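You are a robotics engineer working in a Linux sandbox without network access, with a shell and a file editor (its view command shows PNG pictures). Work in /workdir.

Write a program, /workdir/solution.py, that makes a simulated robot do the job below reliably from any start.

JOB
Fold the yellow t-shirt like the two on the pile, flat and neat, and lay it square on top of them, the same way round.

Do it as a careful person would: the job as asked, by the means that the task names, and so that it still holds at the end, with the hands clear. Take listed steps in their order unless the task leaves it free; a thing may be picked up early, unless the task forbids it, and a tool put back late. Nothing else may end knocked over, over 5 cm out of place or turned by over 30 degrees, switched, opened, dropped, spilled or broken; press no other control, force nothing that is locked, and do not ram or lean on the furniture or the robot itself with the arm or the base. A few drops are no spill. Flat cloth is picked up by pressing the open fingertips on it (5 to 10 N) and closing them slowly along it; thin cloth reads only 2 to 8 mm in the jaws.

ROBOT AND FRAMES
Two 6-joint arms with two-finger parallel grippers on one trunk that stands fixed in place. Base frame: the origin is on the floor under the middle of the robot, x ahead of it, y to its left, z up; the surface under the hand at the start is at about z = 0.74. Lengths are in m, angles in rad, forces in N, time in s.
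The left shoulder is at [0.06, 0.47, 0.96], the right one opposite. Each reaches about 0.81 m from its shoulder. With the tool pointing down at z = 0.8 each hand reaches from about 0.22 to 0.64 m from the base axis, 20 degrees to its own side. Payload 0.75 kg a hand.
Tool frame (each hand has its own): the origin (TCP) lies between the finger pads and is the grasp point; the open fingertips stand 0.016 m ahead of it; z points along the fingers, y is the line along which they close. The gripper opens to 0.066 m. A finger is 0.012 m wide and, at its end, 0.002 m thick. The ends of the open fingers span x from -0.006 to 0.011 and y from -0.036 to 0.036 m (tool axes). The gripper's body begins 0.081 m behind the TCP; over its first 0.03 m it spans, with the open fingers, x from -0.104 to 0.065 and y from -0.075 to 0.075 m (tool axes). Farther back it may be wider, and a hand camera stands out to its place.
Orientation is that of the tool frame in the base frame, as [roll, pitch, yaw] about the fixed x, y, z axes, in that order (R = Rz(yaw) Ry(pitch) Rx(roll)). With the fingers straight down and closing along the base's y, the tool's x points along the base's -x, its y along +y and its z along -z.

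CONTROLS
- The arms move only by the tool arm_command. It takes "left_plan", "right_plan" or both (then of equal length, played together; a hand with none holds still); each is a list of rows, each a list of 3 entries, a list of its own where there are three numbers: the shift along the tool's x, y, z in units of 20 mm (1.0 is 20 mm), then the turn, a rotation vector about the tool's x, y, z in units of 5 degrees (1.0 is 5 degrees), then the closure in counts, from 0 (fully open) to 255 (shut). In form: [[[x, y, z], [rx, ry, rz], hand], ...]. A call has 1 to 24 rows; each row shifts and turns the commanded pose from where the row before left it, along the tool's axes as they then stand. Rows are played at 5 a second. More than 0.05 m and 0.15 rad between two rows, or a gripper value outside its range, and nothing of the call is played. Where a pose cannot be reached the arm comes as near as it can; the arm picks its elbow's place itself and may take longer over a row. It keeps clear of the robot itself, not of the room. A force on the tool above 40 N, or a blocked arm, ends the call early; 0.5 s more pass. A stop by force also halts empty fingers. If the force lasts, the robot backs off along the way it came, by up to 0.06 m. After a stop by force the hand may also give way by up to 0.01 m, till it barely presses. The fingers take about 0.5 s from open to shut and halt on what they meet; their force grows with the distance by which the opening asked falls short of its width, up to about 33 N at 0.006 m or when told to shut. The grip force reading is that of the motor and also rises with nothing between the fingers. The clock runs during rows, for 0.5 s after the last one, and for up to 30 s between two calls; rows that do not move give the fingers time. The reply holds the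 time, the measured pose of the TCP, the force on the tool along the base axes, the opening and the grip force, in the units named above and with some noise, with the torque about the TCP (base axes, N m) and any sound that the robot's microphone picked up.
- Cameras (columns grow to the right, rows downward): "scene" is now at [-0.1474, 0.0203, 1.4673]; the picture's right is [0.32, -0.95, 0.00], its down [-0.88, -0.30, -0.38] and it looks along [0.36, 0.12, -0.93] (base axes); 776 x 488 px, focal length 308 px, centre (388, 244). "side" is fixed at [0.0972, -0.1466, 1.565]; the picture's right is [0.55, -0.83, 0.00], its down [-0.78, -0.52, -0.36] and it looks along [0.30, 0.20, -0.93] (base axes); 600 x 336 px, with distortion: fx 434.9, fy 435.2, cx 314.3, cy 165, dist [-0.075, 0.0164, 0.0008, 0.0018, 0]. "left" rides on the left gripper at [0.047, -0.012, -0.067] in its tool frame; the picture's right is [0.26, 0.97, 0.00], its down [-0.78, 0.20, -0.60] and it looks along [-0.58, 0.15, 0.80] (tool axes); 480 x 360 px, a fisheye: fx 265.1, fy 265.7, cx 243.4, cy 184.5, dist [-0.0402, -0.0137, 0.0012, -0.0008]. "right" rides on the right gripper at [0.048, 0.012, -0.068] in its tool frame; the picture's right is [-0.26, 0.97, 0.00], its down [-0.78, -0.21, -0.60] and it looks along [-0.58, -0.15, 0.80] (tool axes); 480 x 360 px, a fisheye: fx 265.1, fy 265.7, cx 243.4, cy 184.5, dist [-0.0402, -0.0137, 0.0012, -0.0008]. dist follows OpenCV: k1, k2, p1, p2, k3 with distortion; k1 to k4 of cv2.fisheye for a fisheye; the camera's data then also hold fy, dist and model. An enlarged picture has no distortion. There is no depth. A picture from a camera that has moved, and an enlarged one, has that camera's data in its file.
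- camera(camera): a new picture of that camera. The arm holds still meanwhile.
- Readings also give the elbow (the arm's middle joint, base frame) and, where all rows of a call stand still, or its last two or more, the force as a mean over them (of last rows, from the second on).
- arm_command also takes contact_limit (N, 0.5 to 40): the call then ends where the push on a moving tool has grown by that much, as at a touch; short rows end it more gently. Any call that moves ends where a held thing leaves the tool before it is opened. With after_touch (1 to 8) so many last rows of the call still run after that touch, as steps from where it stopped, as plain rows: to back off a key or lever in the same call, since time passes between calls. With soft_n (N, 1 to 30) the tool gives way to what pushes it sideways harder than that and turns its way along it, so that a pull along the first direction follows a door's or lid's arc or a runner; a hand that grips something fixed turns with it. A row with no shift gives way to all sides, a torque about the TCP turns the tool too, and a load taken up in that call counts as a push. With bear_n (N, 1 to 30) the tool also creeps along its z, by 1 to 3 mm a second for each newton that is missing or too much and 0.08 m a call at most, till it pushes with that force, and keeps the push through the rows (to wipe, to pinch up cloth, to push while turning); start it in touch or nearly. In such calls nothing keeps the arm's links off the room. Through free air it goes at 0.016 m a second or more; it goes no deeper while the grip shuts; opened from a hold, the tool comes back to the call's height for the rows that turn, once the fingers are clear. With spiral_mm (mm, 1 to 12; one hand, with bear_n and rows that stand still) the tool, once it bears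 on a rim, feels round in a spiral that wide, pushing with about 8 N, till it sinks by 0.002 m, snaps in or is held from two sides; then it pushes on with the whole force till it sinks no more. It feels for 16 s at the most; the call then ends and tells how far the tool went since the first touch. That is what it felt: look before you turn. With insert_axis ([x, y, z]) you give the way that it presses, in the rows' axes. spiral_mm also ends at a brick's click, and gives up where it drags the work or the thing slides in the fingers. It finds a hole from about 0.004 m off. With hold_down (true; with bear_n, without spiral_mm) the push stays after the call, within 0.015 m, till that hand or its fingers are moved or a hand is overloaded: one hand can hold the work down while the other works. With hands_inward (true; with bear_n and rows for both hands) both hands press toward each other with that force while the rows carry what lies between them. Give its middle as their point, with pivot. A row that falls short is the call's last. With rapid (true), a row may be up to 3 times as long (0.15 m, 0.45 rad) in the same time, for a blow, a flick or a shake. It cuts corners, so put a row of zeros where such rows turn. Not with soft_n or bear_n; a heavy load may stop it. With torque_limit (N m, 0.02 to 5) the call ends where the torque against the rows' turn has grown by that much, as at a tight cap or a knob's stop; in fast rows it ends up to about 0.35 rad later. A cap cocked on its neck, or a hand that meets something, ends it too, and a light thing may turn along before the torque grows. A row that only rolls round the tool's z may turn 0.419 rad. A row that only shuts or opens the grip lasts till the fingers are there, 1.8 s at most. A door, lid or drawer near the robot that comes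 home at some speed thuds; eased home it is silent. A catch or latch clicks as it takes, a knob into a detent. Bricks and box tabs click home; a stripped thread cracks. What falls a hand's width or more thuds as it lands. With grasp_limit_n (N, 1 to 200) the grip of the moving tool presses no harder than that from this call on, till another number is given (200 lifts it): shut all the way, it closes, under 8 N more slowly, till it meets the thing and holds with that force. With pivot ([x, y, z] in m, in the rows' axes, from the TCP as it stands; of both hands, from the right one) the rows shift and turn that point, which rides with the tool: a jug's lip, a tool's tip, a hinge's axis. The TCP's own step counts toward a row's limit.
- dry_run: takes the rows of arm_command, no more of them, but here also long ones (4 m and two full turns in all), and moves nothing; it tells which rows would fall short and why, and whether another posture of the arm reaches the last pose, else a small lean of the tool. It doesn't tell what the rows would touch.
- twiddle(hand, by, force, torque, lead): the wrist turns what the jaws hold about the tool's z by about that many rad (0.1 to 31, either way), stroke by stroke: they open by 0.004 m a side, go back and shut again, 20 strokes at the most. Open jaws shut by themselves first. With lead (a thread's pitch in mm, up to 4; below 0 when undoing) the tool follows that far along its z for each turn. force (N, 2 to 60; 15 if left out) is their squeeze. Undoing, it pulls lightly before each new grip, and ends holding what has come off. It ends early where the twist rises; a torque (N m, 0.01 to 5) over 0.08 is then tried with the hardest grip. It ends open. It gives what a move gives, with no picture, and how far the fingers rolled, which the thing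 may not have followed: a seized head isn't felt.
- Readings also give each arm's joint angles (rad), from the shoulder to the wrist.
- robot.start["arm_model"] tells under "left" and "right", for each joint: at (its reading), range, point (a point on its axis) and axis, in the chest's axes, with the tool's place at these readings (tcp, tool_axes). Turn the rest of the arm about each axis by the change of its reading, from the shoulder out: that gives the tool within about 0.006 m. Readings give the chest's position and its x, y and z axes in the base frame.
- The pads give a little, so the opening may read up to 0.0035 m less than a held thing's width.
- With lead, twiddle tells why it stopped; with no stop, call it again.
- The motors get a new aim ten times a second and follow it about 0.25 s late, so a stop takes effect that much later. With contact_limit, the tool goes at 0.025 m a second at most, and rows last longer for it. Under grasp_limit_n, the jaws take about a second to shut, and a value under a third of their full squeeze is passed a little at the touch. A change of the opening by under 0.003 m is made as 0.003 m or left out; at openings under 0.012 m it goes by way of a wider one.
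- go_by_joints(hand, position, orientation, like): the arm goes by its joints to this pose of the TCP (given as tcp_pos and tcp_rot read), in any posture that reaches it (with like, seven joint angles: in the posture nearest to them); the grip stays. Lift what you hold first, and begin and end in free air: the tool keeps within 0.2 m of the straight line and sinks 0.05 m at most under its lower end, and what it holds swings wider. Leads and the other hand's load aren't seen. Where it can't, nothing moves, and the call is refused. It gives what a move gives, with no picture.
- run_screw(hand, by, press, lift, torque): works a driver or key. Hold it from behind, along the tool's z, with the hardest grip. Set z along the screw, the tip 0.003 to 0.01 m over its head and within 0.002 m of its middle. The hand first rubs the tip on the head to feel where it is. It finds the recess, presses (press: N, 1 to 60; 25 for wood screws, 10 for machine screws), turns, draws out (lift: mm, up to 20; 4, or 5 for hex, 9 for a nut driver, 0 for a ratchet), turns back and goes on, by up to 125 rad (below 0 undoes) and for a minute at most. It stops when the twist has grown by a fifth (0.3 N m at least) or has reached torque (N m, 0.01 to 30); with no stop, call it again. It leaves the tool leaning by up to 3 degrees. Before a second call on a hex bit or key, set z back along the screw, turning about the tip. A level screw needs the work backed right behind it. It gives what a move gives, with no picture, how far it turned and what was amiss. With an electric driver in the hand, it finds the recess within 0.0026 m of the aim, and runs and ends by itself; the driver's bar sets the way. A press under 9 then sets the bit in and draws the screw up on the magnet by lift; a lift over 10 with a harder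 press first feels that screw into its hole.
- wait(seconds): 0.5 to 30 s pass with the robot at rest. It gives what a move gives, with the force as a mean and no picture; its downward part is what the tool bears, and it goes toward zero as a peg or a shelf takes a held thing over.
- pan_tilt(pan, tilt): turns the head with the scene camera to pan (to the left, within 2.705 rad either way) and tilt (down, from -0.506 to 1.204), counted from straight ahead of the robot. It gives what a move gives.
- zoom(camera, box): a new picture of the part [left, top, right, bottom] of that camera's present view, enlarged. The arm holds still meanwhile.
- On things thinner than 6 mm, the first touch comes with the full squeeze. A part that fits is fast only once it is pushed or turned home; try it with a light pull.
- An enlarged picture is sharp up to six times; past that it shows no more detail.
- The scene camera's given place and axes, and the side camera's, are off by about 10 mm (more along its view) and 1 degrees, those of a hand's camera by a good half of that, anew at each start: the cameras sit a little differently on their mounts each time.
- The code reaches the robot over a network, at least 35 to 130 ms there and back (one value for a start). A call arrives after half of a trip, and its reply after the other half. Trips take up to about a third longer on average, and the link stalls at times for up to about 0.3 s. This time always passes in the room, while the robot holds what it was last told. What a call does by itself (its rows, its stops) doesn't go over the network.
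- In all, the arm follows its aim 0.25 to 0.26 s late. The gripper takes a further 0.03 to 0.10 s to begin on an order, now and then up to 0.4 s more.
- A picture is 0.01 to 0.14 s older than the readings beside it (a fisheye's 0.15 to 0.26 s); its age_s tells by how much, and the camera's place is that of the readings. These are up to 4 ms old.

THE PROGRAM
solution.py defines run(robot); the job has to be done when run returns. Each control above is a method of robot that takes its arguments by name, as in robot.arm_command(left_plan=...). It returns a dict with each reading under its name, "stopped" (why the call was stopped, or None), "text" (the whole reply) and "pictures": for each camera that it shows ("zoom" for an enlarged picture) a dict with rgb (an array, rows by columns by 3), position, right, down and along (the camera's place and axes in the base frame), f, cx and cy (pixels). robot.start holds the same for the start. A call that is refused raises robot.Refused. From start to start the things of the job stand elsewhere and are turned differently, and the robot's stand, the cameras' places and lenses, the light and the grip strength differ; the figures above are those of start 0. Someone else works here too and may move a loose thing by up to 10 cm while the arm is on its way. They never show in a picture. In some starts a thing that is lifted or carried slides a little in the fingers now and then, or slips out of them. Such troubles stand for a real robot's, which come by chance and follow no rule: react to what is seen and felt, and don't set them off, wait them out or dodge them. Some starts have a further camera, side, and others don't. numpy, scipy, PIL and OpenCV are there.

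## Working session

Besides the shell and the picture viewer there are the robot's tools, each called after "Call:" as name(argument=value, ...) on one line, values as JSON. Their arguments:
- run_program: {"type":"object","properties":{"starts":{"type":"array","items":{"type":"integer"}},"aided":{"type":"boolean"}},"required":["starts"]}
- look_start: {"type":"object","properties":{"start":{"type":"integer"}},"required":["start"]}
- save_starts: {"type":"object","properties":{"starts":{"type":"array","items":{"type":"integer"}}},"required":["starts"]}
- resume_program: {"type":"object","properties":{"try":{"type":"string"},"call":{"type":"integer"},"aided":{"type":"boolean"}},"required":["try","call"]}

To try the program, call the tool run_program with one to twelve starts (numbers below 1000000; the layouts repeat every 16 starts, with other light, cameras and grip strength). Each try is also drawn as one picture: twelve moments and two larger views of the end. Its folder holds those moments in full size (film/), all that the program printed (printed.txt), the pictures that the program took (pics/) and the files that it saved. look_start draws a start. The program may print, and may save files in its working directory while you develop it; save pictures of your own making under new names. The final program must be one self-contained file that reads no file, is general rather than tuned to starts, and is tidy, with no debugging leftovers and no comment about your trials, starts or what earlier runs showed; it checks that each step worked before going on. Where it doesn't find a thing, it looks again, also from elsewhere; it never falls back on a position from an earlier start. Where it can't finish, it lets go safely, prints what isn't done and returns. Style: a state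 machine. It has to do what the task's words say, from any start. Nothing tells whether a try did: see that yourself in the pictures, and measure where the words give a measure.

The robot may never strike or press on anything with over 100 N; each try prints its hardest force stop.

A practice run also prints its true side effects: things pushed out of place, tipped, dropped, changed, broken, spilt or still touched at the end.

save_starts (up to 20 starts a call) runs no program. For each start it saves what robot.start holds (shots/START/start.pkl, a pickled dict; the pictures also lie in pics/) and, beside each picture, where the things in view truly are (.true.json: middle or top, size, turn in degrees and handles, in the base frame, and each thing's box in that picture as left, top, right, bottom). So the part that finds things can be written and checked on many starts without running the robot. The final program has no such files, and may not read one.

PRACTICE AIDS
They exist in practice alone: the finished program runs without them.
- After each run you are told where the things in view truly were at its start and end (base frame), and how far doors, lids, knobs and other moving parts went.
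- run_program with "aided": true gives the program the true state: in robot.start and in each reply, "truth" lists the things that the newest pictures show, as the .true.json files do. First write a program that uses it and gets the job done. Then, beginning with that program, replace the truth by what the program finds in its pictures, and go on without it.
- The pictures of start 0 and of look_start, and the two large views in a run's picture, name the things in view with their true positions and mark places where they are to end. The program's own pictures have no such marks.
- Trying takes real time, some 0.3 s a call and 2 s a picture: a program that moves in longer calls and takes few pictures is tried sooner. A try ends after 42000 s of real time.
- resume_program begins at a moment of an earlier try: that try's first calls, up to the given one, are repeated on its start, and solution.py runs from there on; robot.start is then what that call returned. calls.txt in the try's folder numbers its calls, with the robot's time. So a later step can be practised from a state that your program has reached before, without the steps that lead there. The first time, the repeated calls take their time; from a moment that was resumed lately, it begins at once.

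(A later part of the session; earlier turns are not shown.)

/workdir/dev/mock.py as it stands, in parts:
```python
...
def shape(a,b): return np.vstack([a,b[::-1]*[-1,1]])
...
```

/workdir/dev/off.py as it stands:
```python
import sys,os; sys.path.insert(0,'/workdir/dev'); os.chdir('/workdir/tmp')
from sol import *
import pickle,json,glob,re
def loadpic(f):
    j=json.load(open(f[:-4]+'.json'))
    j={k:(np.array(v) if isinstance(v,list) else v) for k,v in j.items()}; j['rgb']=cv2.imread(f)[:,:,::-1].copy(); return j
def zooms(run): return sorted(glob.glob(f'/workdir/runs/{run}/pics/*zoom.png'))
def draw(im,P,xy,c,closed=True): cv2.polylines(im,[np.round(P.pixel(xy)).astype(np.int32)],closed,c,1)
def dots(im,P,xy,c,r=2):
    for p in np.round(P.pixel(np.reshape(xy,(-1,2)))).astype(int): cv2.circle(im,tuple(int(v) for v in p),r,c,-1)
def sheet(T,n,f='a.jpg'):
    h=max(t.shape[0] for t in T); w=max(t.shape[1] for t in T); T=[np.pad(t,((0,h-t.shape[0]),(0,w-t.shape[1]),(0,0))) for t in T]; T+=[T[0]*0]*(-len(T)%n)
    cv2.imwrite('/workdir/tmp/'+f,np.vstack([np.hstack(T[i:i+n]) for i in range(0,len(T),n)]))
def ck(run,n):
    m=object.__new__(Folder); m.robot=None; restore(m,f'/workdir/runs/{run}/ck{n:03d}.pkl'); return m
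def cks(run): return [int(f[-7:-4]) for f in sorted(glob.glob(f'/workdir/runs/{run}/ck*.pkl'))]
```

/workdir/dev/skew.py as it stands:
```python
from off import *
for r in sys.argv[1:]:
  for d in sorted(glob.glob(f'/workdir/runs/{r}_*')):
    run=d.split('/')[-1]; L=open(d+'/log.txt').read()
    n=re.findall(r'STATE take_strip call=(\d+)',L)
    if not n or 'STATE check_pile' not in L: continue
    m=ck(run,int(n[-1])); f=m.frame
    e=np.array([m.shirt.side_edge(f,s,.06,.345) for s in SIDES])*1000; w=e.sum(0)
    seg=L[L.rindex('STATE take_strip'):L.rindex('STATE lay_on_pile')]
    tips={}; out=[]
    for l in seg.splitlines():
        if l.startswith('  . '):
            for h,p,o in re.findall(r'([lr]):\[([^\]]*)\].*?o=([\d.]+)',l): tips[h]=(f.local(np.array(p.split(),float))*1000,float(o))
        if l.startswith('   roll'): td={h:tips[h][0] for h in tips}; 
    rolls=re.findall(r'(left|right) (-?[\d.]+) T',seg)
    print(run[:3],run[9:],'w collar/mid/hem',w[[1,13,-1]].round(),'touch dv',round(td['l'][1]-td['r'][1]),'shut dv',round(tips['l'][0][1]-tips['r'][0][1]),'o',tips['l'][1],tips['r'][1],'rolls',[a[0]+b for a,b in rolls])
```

View /workdir/tmp/a.jpg

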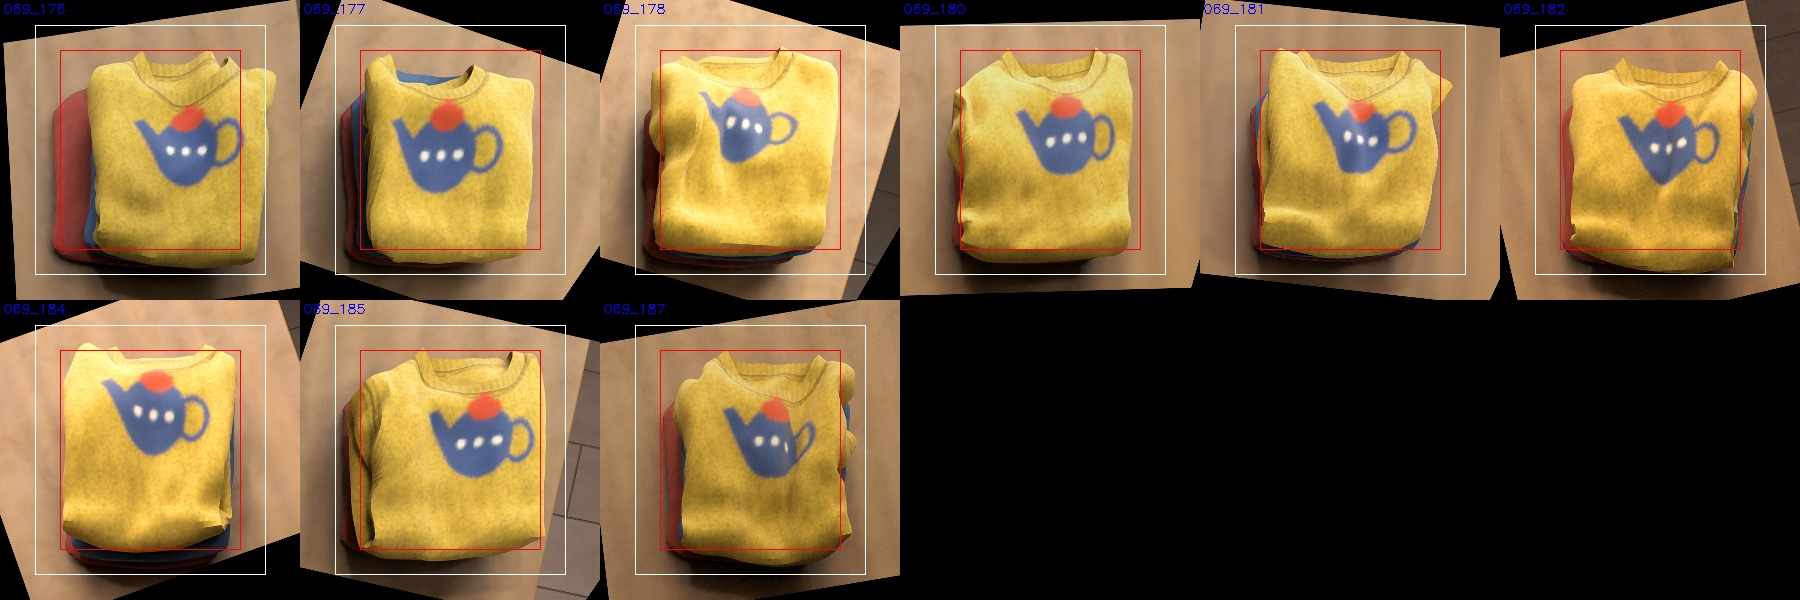

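```bash
cd /workdir; for s in 176 182 187 178 180 185; do echo $s; grep -A4 "STATE square_up" runs/069_start$s/log.txt | head -5| cut -c1-150; done; cd dev; python3 skew.py 069 | cut -c1-120; python3 - <<'E'
import cv2,numpy as np,glob
from off import *
T=[]
for s in (176,178,180,181,182,185,187):
    for tag in ('check_pile','push'):
        f=sorted(glob.glob(f'/workdir/runs/069_start{s}/v*_{tag}.jpg'))[0]; im=cv2.imread(f); k=390/max(im.shape[:2]); im=cv2.resize(im,None,fx=k,fy=k,interpolation=cv2.INTER_AREA); cv2.putText(im,str(s),(3,16),0,.6,(255,0,0),2); T.append(im)
sheet(T,4)
E
```

```text
176
STATE square_up call=93 t=124.8 real=2301
  . t=126.8 real=2305 n=6 r:[ 0.381 -0.382  0.875] lag[-7 -3 -5] F[-6 -1  0] o=50.4
  . t=128.4 real=2308 n=5 r:[ 0.388 -0.375  0.785] lag[-2 -1 -1] F[0 0 5] o=50.4
  . t=129.8 real=2326 n=4 r:[ 0.39  -0.342  0.783] lag[-4 -3 -3] F[-7 -4  1] o=50.4
  . t=131.5 real=2346 n=5 r:[ 0.385 -0.365  0.869] lag[ -6   0 -11] F[ 1  1 -7] o=50.4
182
STATE square_up call=85 t=114.5 real=2083
  . t=117.9 real=2090 n=13 r:[ 0.451 -0.08   0.871] lag[-4 -4 -9] F[-13 -14  -2] o=49.9
  . t=119.5 real=2094 n=5 r:[ 0.45  -0.081  0.782] lag[-4  0 -4] F[2 2 4] o=49.9
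  . t=120.9 real=2123 n=4 r:[ 0.437 -0.118  0.767] lag[ -8  -3 -19] F[13 13 -6] o=49.9
  . t=122.5 real=2157 n=5 r:[ 0.446 -0.097  0.856] lag[ -5  -6 -24] F[ 1  1 -6] o=49.9
187
STATE square_up call=89 t=118.3 real=2137
  . t=120.3 real=2141 n=6 r:[ 0.323 -0.351  0.876] lag[-6 -2 -4] F[-6 -3  0] o=50.2
  . t=121.9 real=2145 n=5 r:[ 0.329 -0.346  0.786] lag[-1 -2  0] F[1 0 4] o=50.2
  . t=123.2 real=2170 n=4 r:[ 0.332 -0.315  0.783] lag[-4 -4 -3] F[-7 -5  1] o=50.1
  . t=124.8 real=2205 n=5 r:[ 0.326 -0.337  0.87 ] lag[ -6  -2 -10] F[ 1  0 -6] o=50.2
178
STATE square_up call=78 t=112.7 real=2084
  . t=116.9 real=2093 n=16 r:[ 0.524 -0.044  0.881] lag[ 0 -4  1] F[-18 -11  -1] o=50.5
  . t=118.6 real=2098 n=5 r:[ 0.524 -0.045  0.792] lag[-1  0  6] F[3 3 3] o=50.5
  . t=120.3 real=2140 n=5 r:[ 0.529 -0.079  0.772] lag[ -7   1 -14] F[19 13  0] o=50.5
  . t=122.1 real=2188 n=5 r:[ 0.526 -0.061  0.859] lag[ -3  -6 -21] F[ 3  3 -6] o=50.5
180
STATE square_up call=80 t=107.0 real=2062
  . t=110.0 real=2068 n=11 r:[ 0.403 -0.111  0.882] lag[ 0 -2  2] F[-9 -9 -1] o=50.0
  . t=111.5 real=2071 n=5 r:[ 0.403 -0.111  0.793] lag[0 3 7] F[0 0 4] o=50.0
  . t=113.1 real=2100 n=5 r:[ 0.397 -0.151  0.779] lag[-4  0 -7] F[ 9 11 -5] o=50.0
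  . t=114.7 real=2133 n=5 r:[ 0.399 -0.13   0.868] lag[ -4  -4 -12] F[ 2  2 -5] o=50.0
185
STATE square_up call=90 t=121.7 real=2305
  . t=124.2 real=2310 n=8 r:[ 0.344 -0.173  0.882] lag[-2 -2  2] F[-6 -7 -1] o=49.8
  . t=125.7 real=2314 n=5 r:[ 0.348 -0.173  0.792] lag[1 3 6] F[1 1 4] o=49.8
  . t=127.1 real=2334 n=4 r:[ 0.353 -0.208  0.783] lag[-2  2 -3] F[ 8  9 -4] o=49.8
  . t=128.7 real=2359 n=5 r:[ 0.348 -0.189  0.873] lag[-2 -5 -7] F[ 0  1 -6] o=49.8
069 176 w collar/mid/hem [166. 161. 163.] touch dv 3 shut dv 2 o 6.5 5.5 rolls ['l-0.1', 'r0.5']
069 177 w collar/mid/hem [168. 163. 157.] touch dv -1 shut dv 4 o 5.3 5.7 rolls ['l-0.3', 'r-0.4']
069 178 w collar/mid/hem [164. 165. 164.] touch dv -2 shut dv 2 o 7.0 6.7 rolls ['l0.0', 'r0.2']
069 180 w collar/mid/hem [169. 169. 161.] touch dv 0 shut dv -2 o 5.6 7.0 rolls ['l-0.2', 'r0.0']
069 181 w collar/mid/hem [153. 155. 168.] touch dv 5 shut dv -2 o 5.3 6.9 rolls ['l-0.0', 'r-0.1', 'l-3.1', 'r-3.7']
069 182 w collar/mid/hem [156. 165. 175.] touch dv -4 shut dv -1 o 6.5 6.2 rolls ['l-0.4', 'r0.6']
069 184 w collar/mid/hem [154. 160. 174.] touch dv 0 shut dv -4 o 6.5 5.7 rolls ['l-0.2', 'r0.1', 'l-3.1']
069 185 w collar/mid/hem [160. 171. 165.] touch dv 2 shut dv -1 o 6.0 6.7 rolls ['l-0.0', 'r0.0']
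069 187 w collar/mid/hem [167. 169. 163.] touch dv -4 shut dv -2 o 7.2 7.4 rolls ['l-0.2', 'r0.0']
```

View /workdir/tmp/a.jpg

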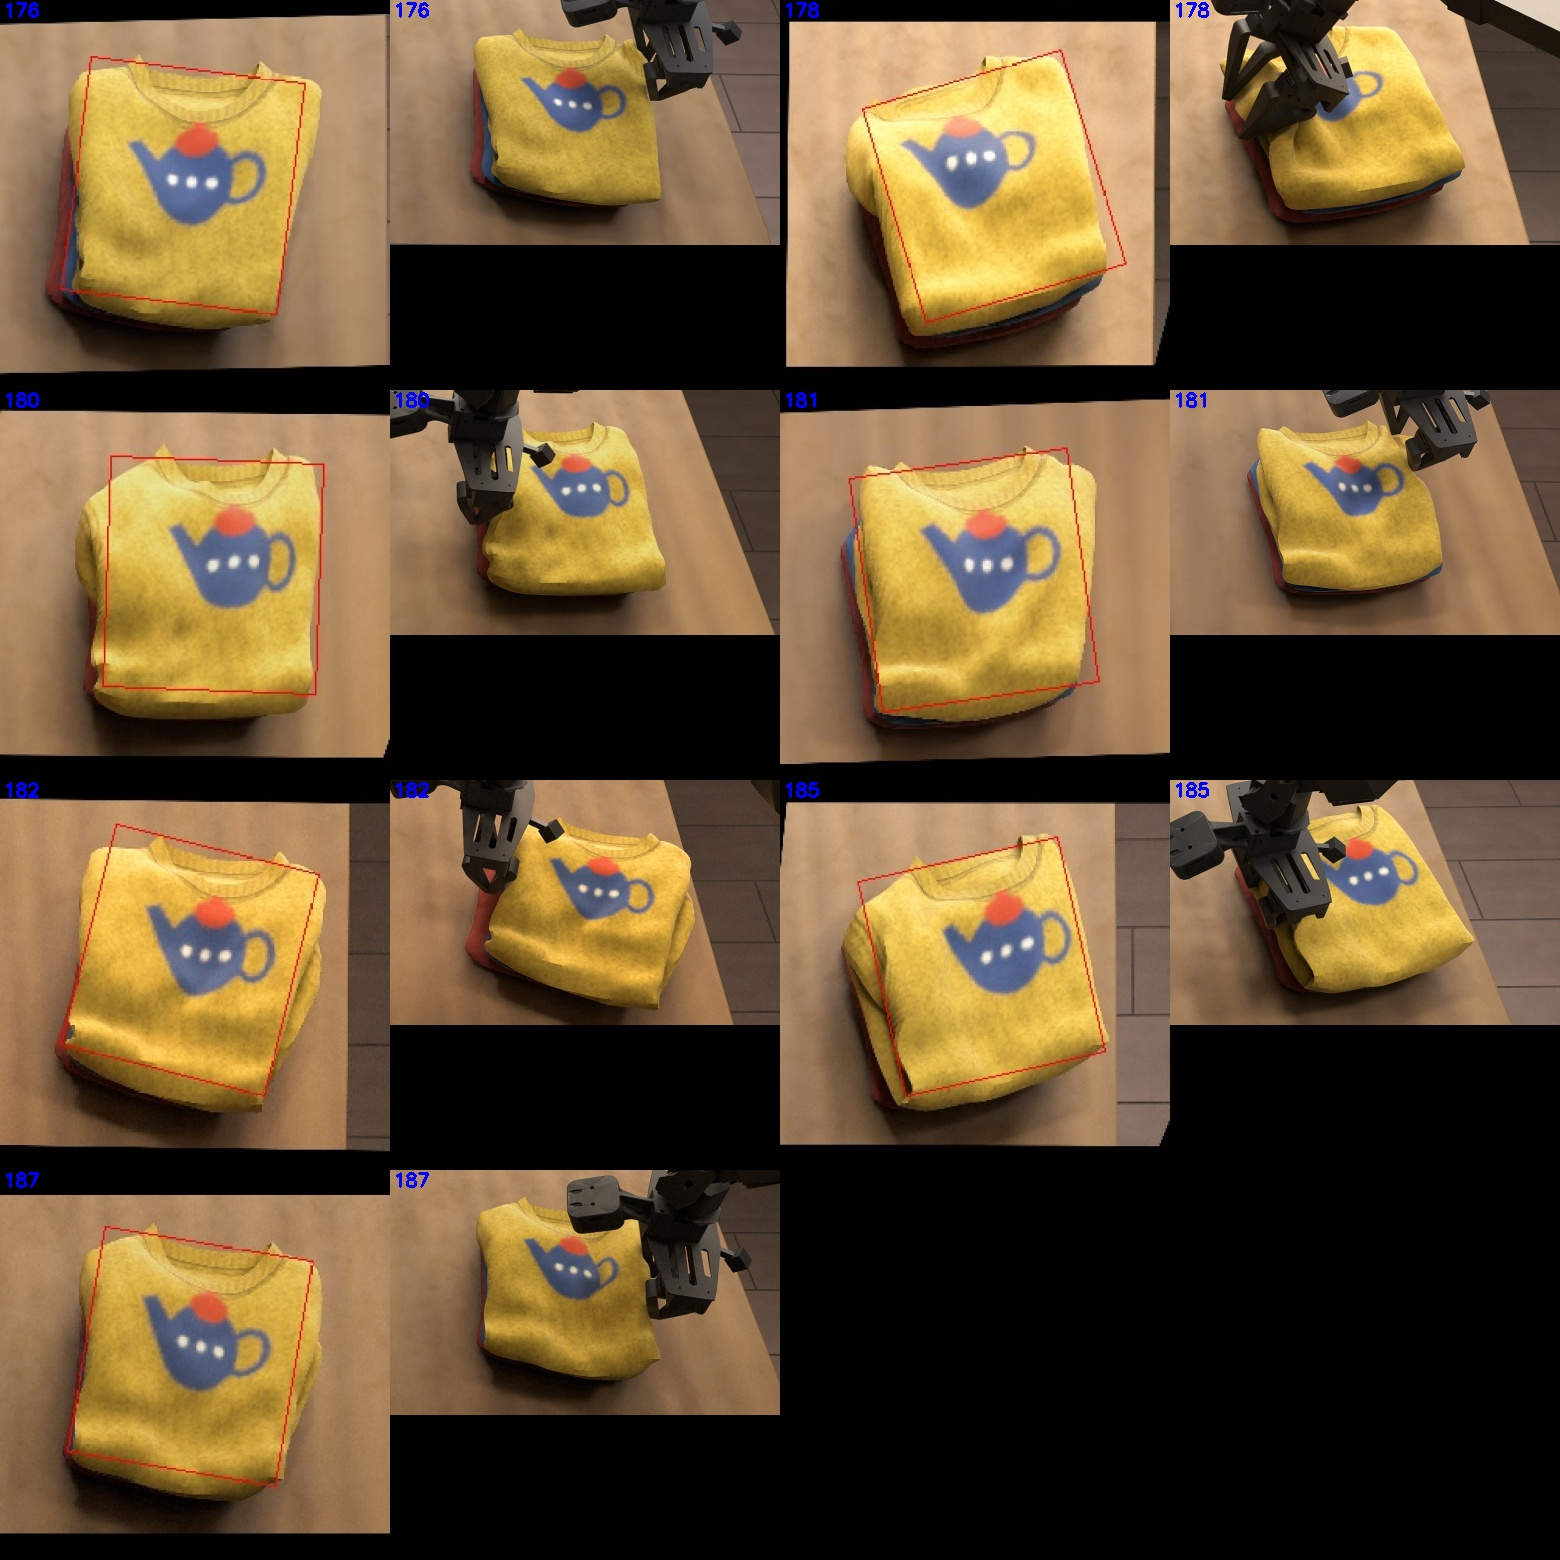

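View /workdir/runs/069_start183/mont0.jpg

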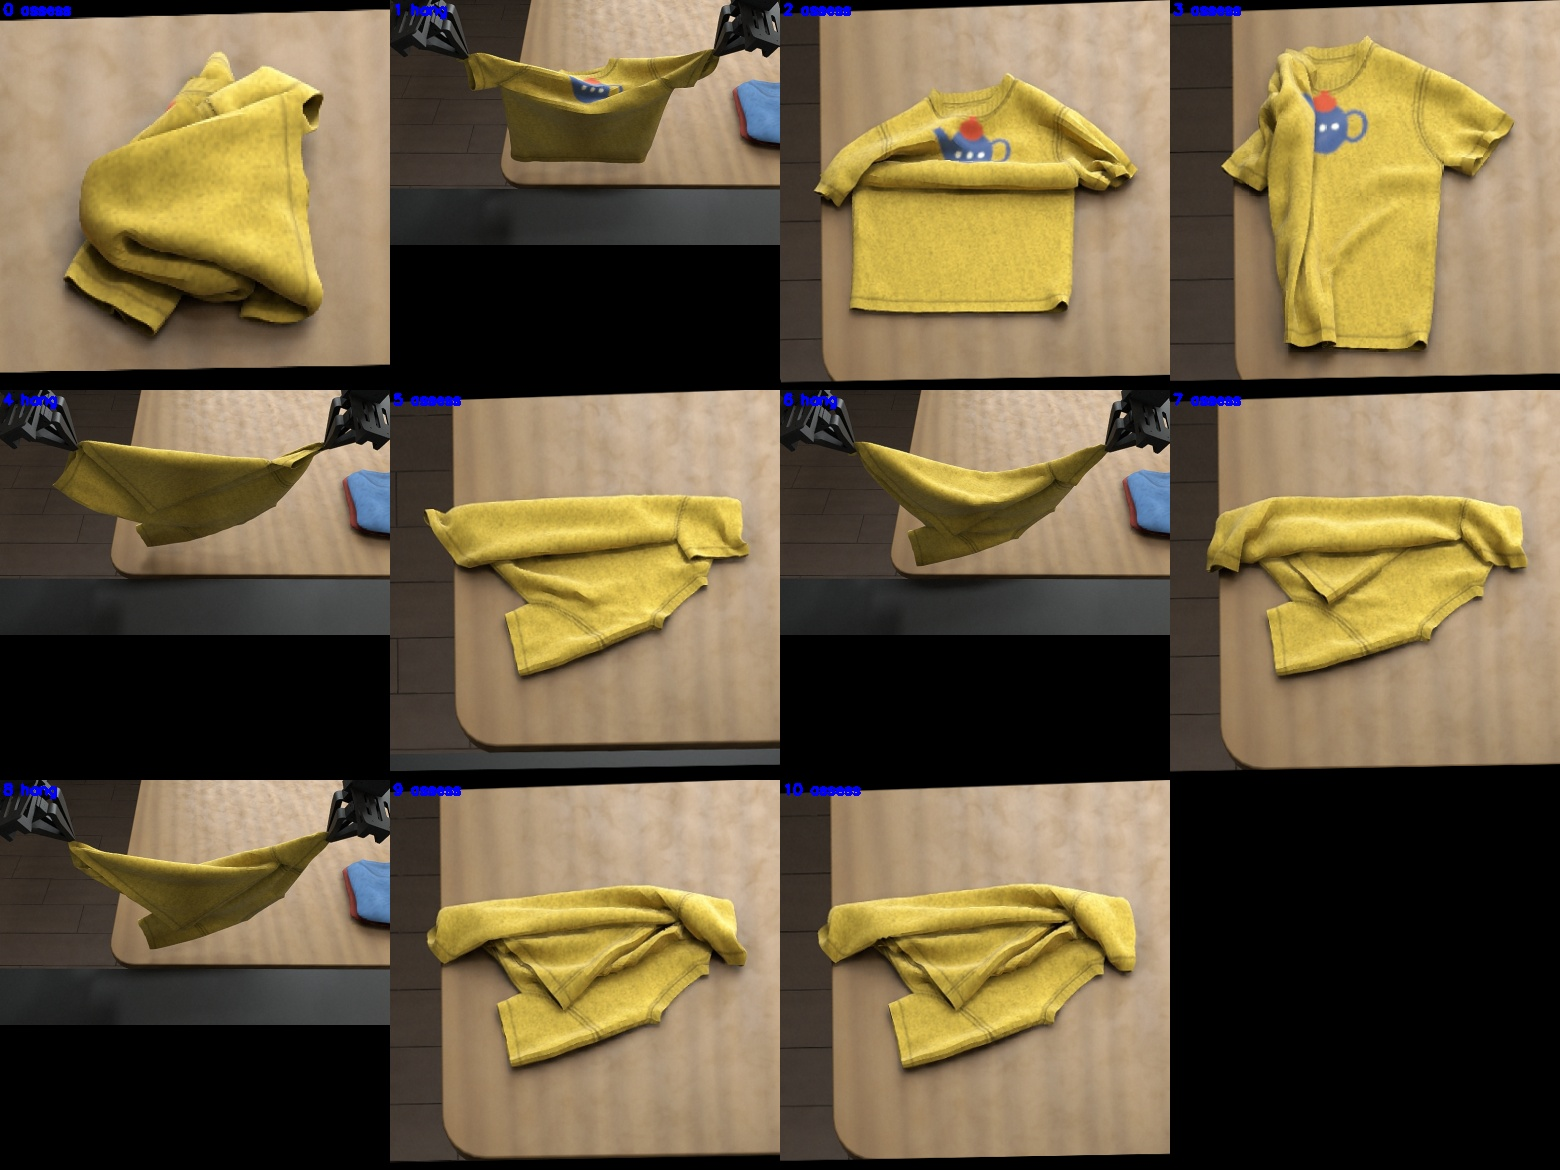

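```bash
cd /workdir; wc -l dev/src/*
```

```text
  358 dev/src/a_base.py
  107 dev/src/b_camera.py
  121 dev/src/c_scene.py
  186 dev/src/d_shirt.py
  232 dev/src/e_plan.py
  664 dev/src/f_machine.py
   89 dev/src/z_debug.py
 1757 total
```

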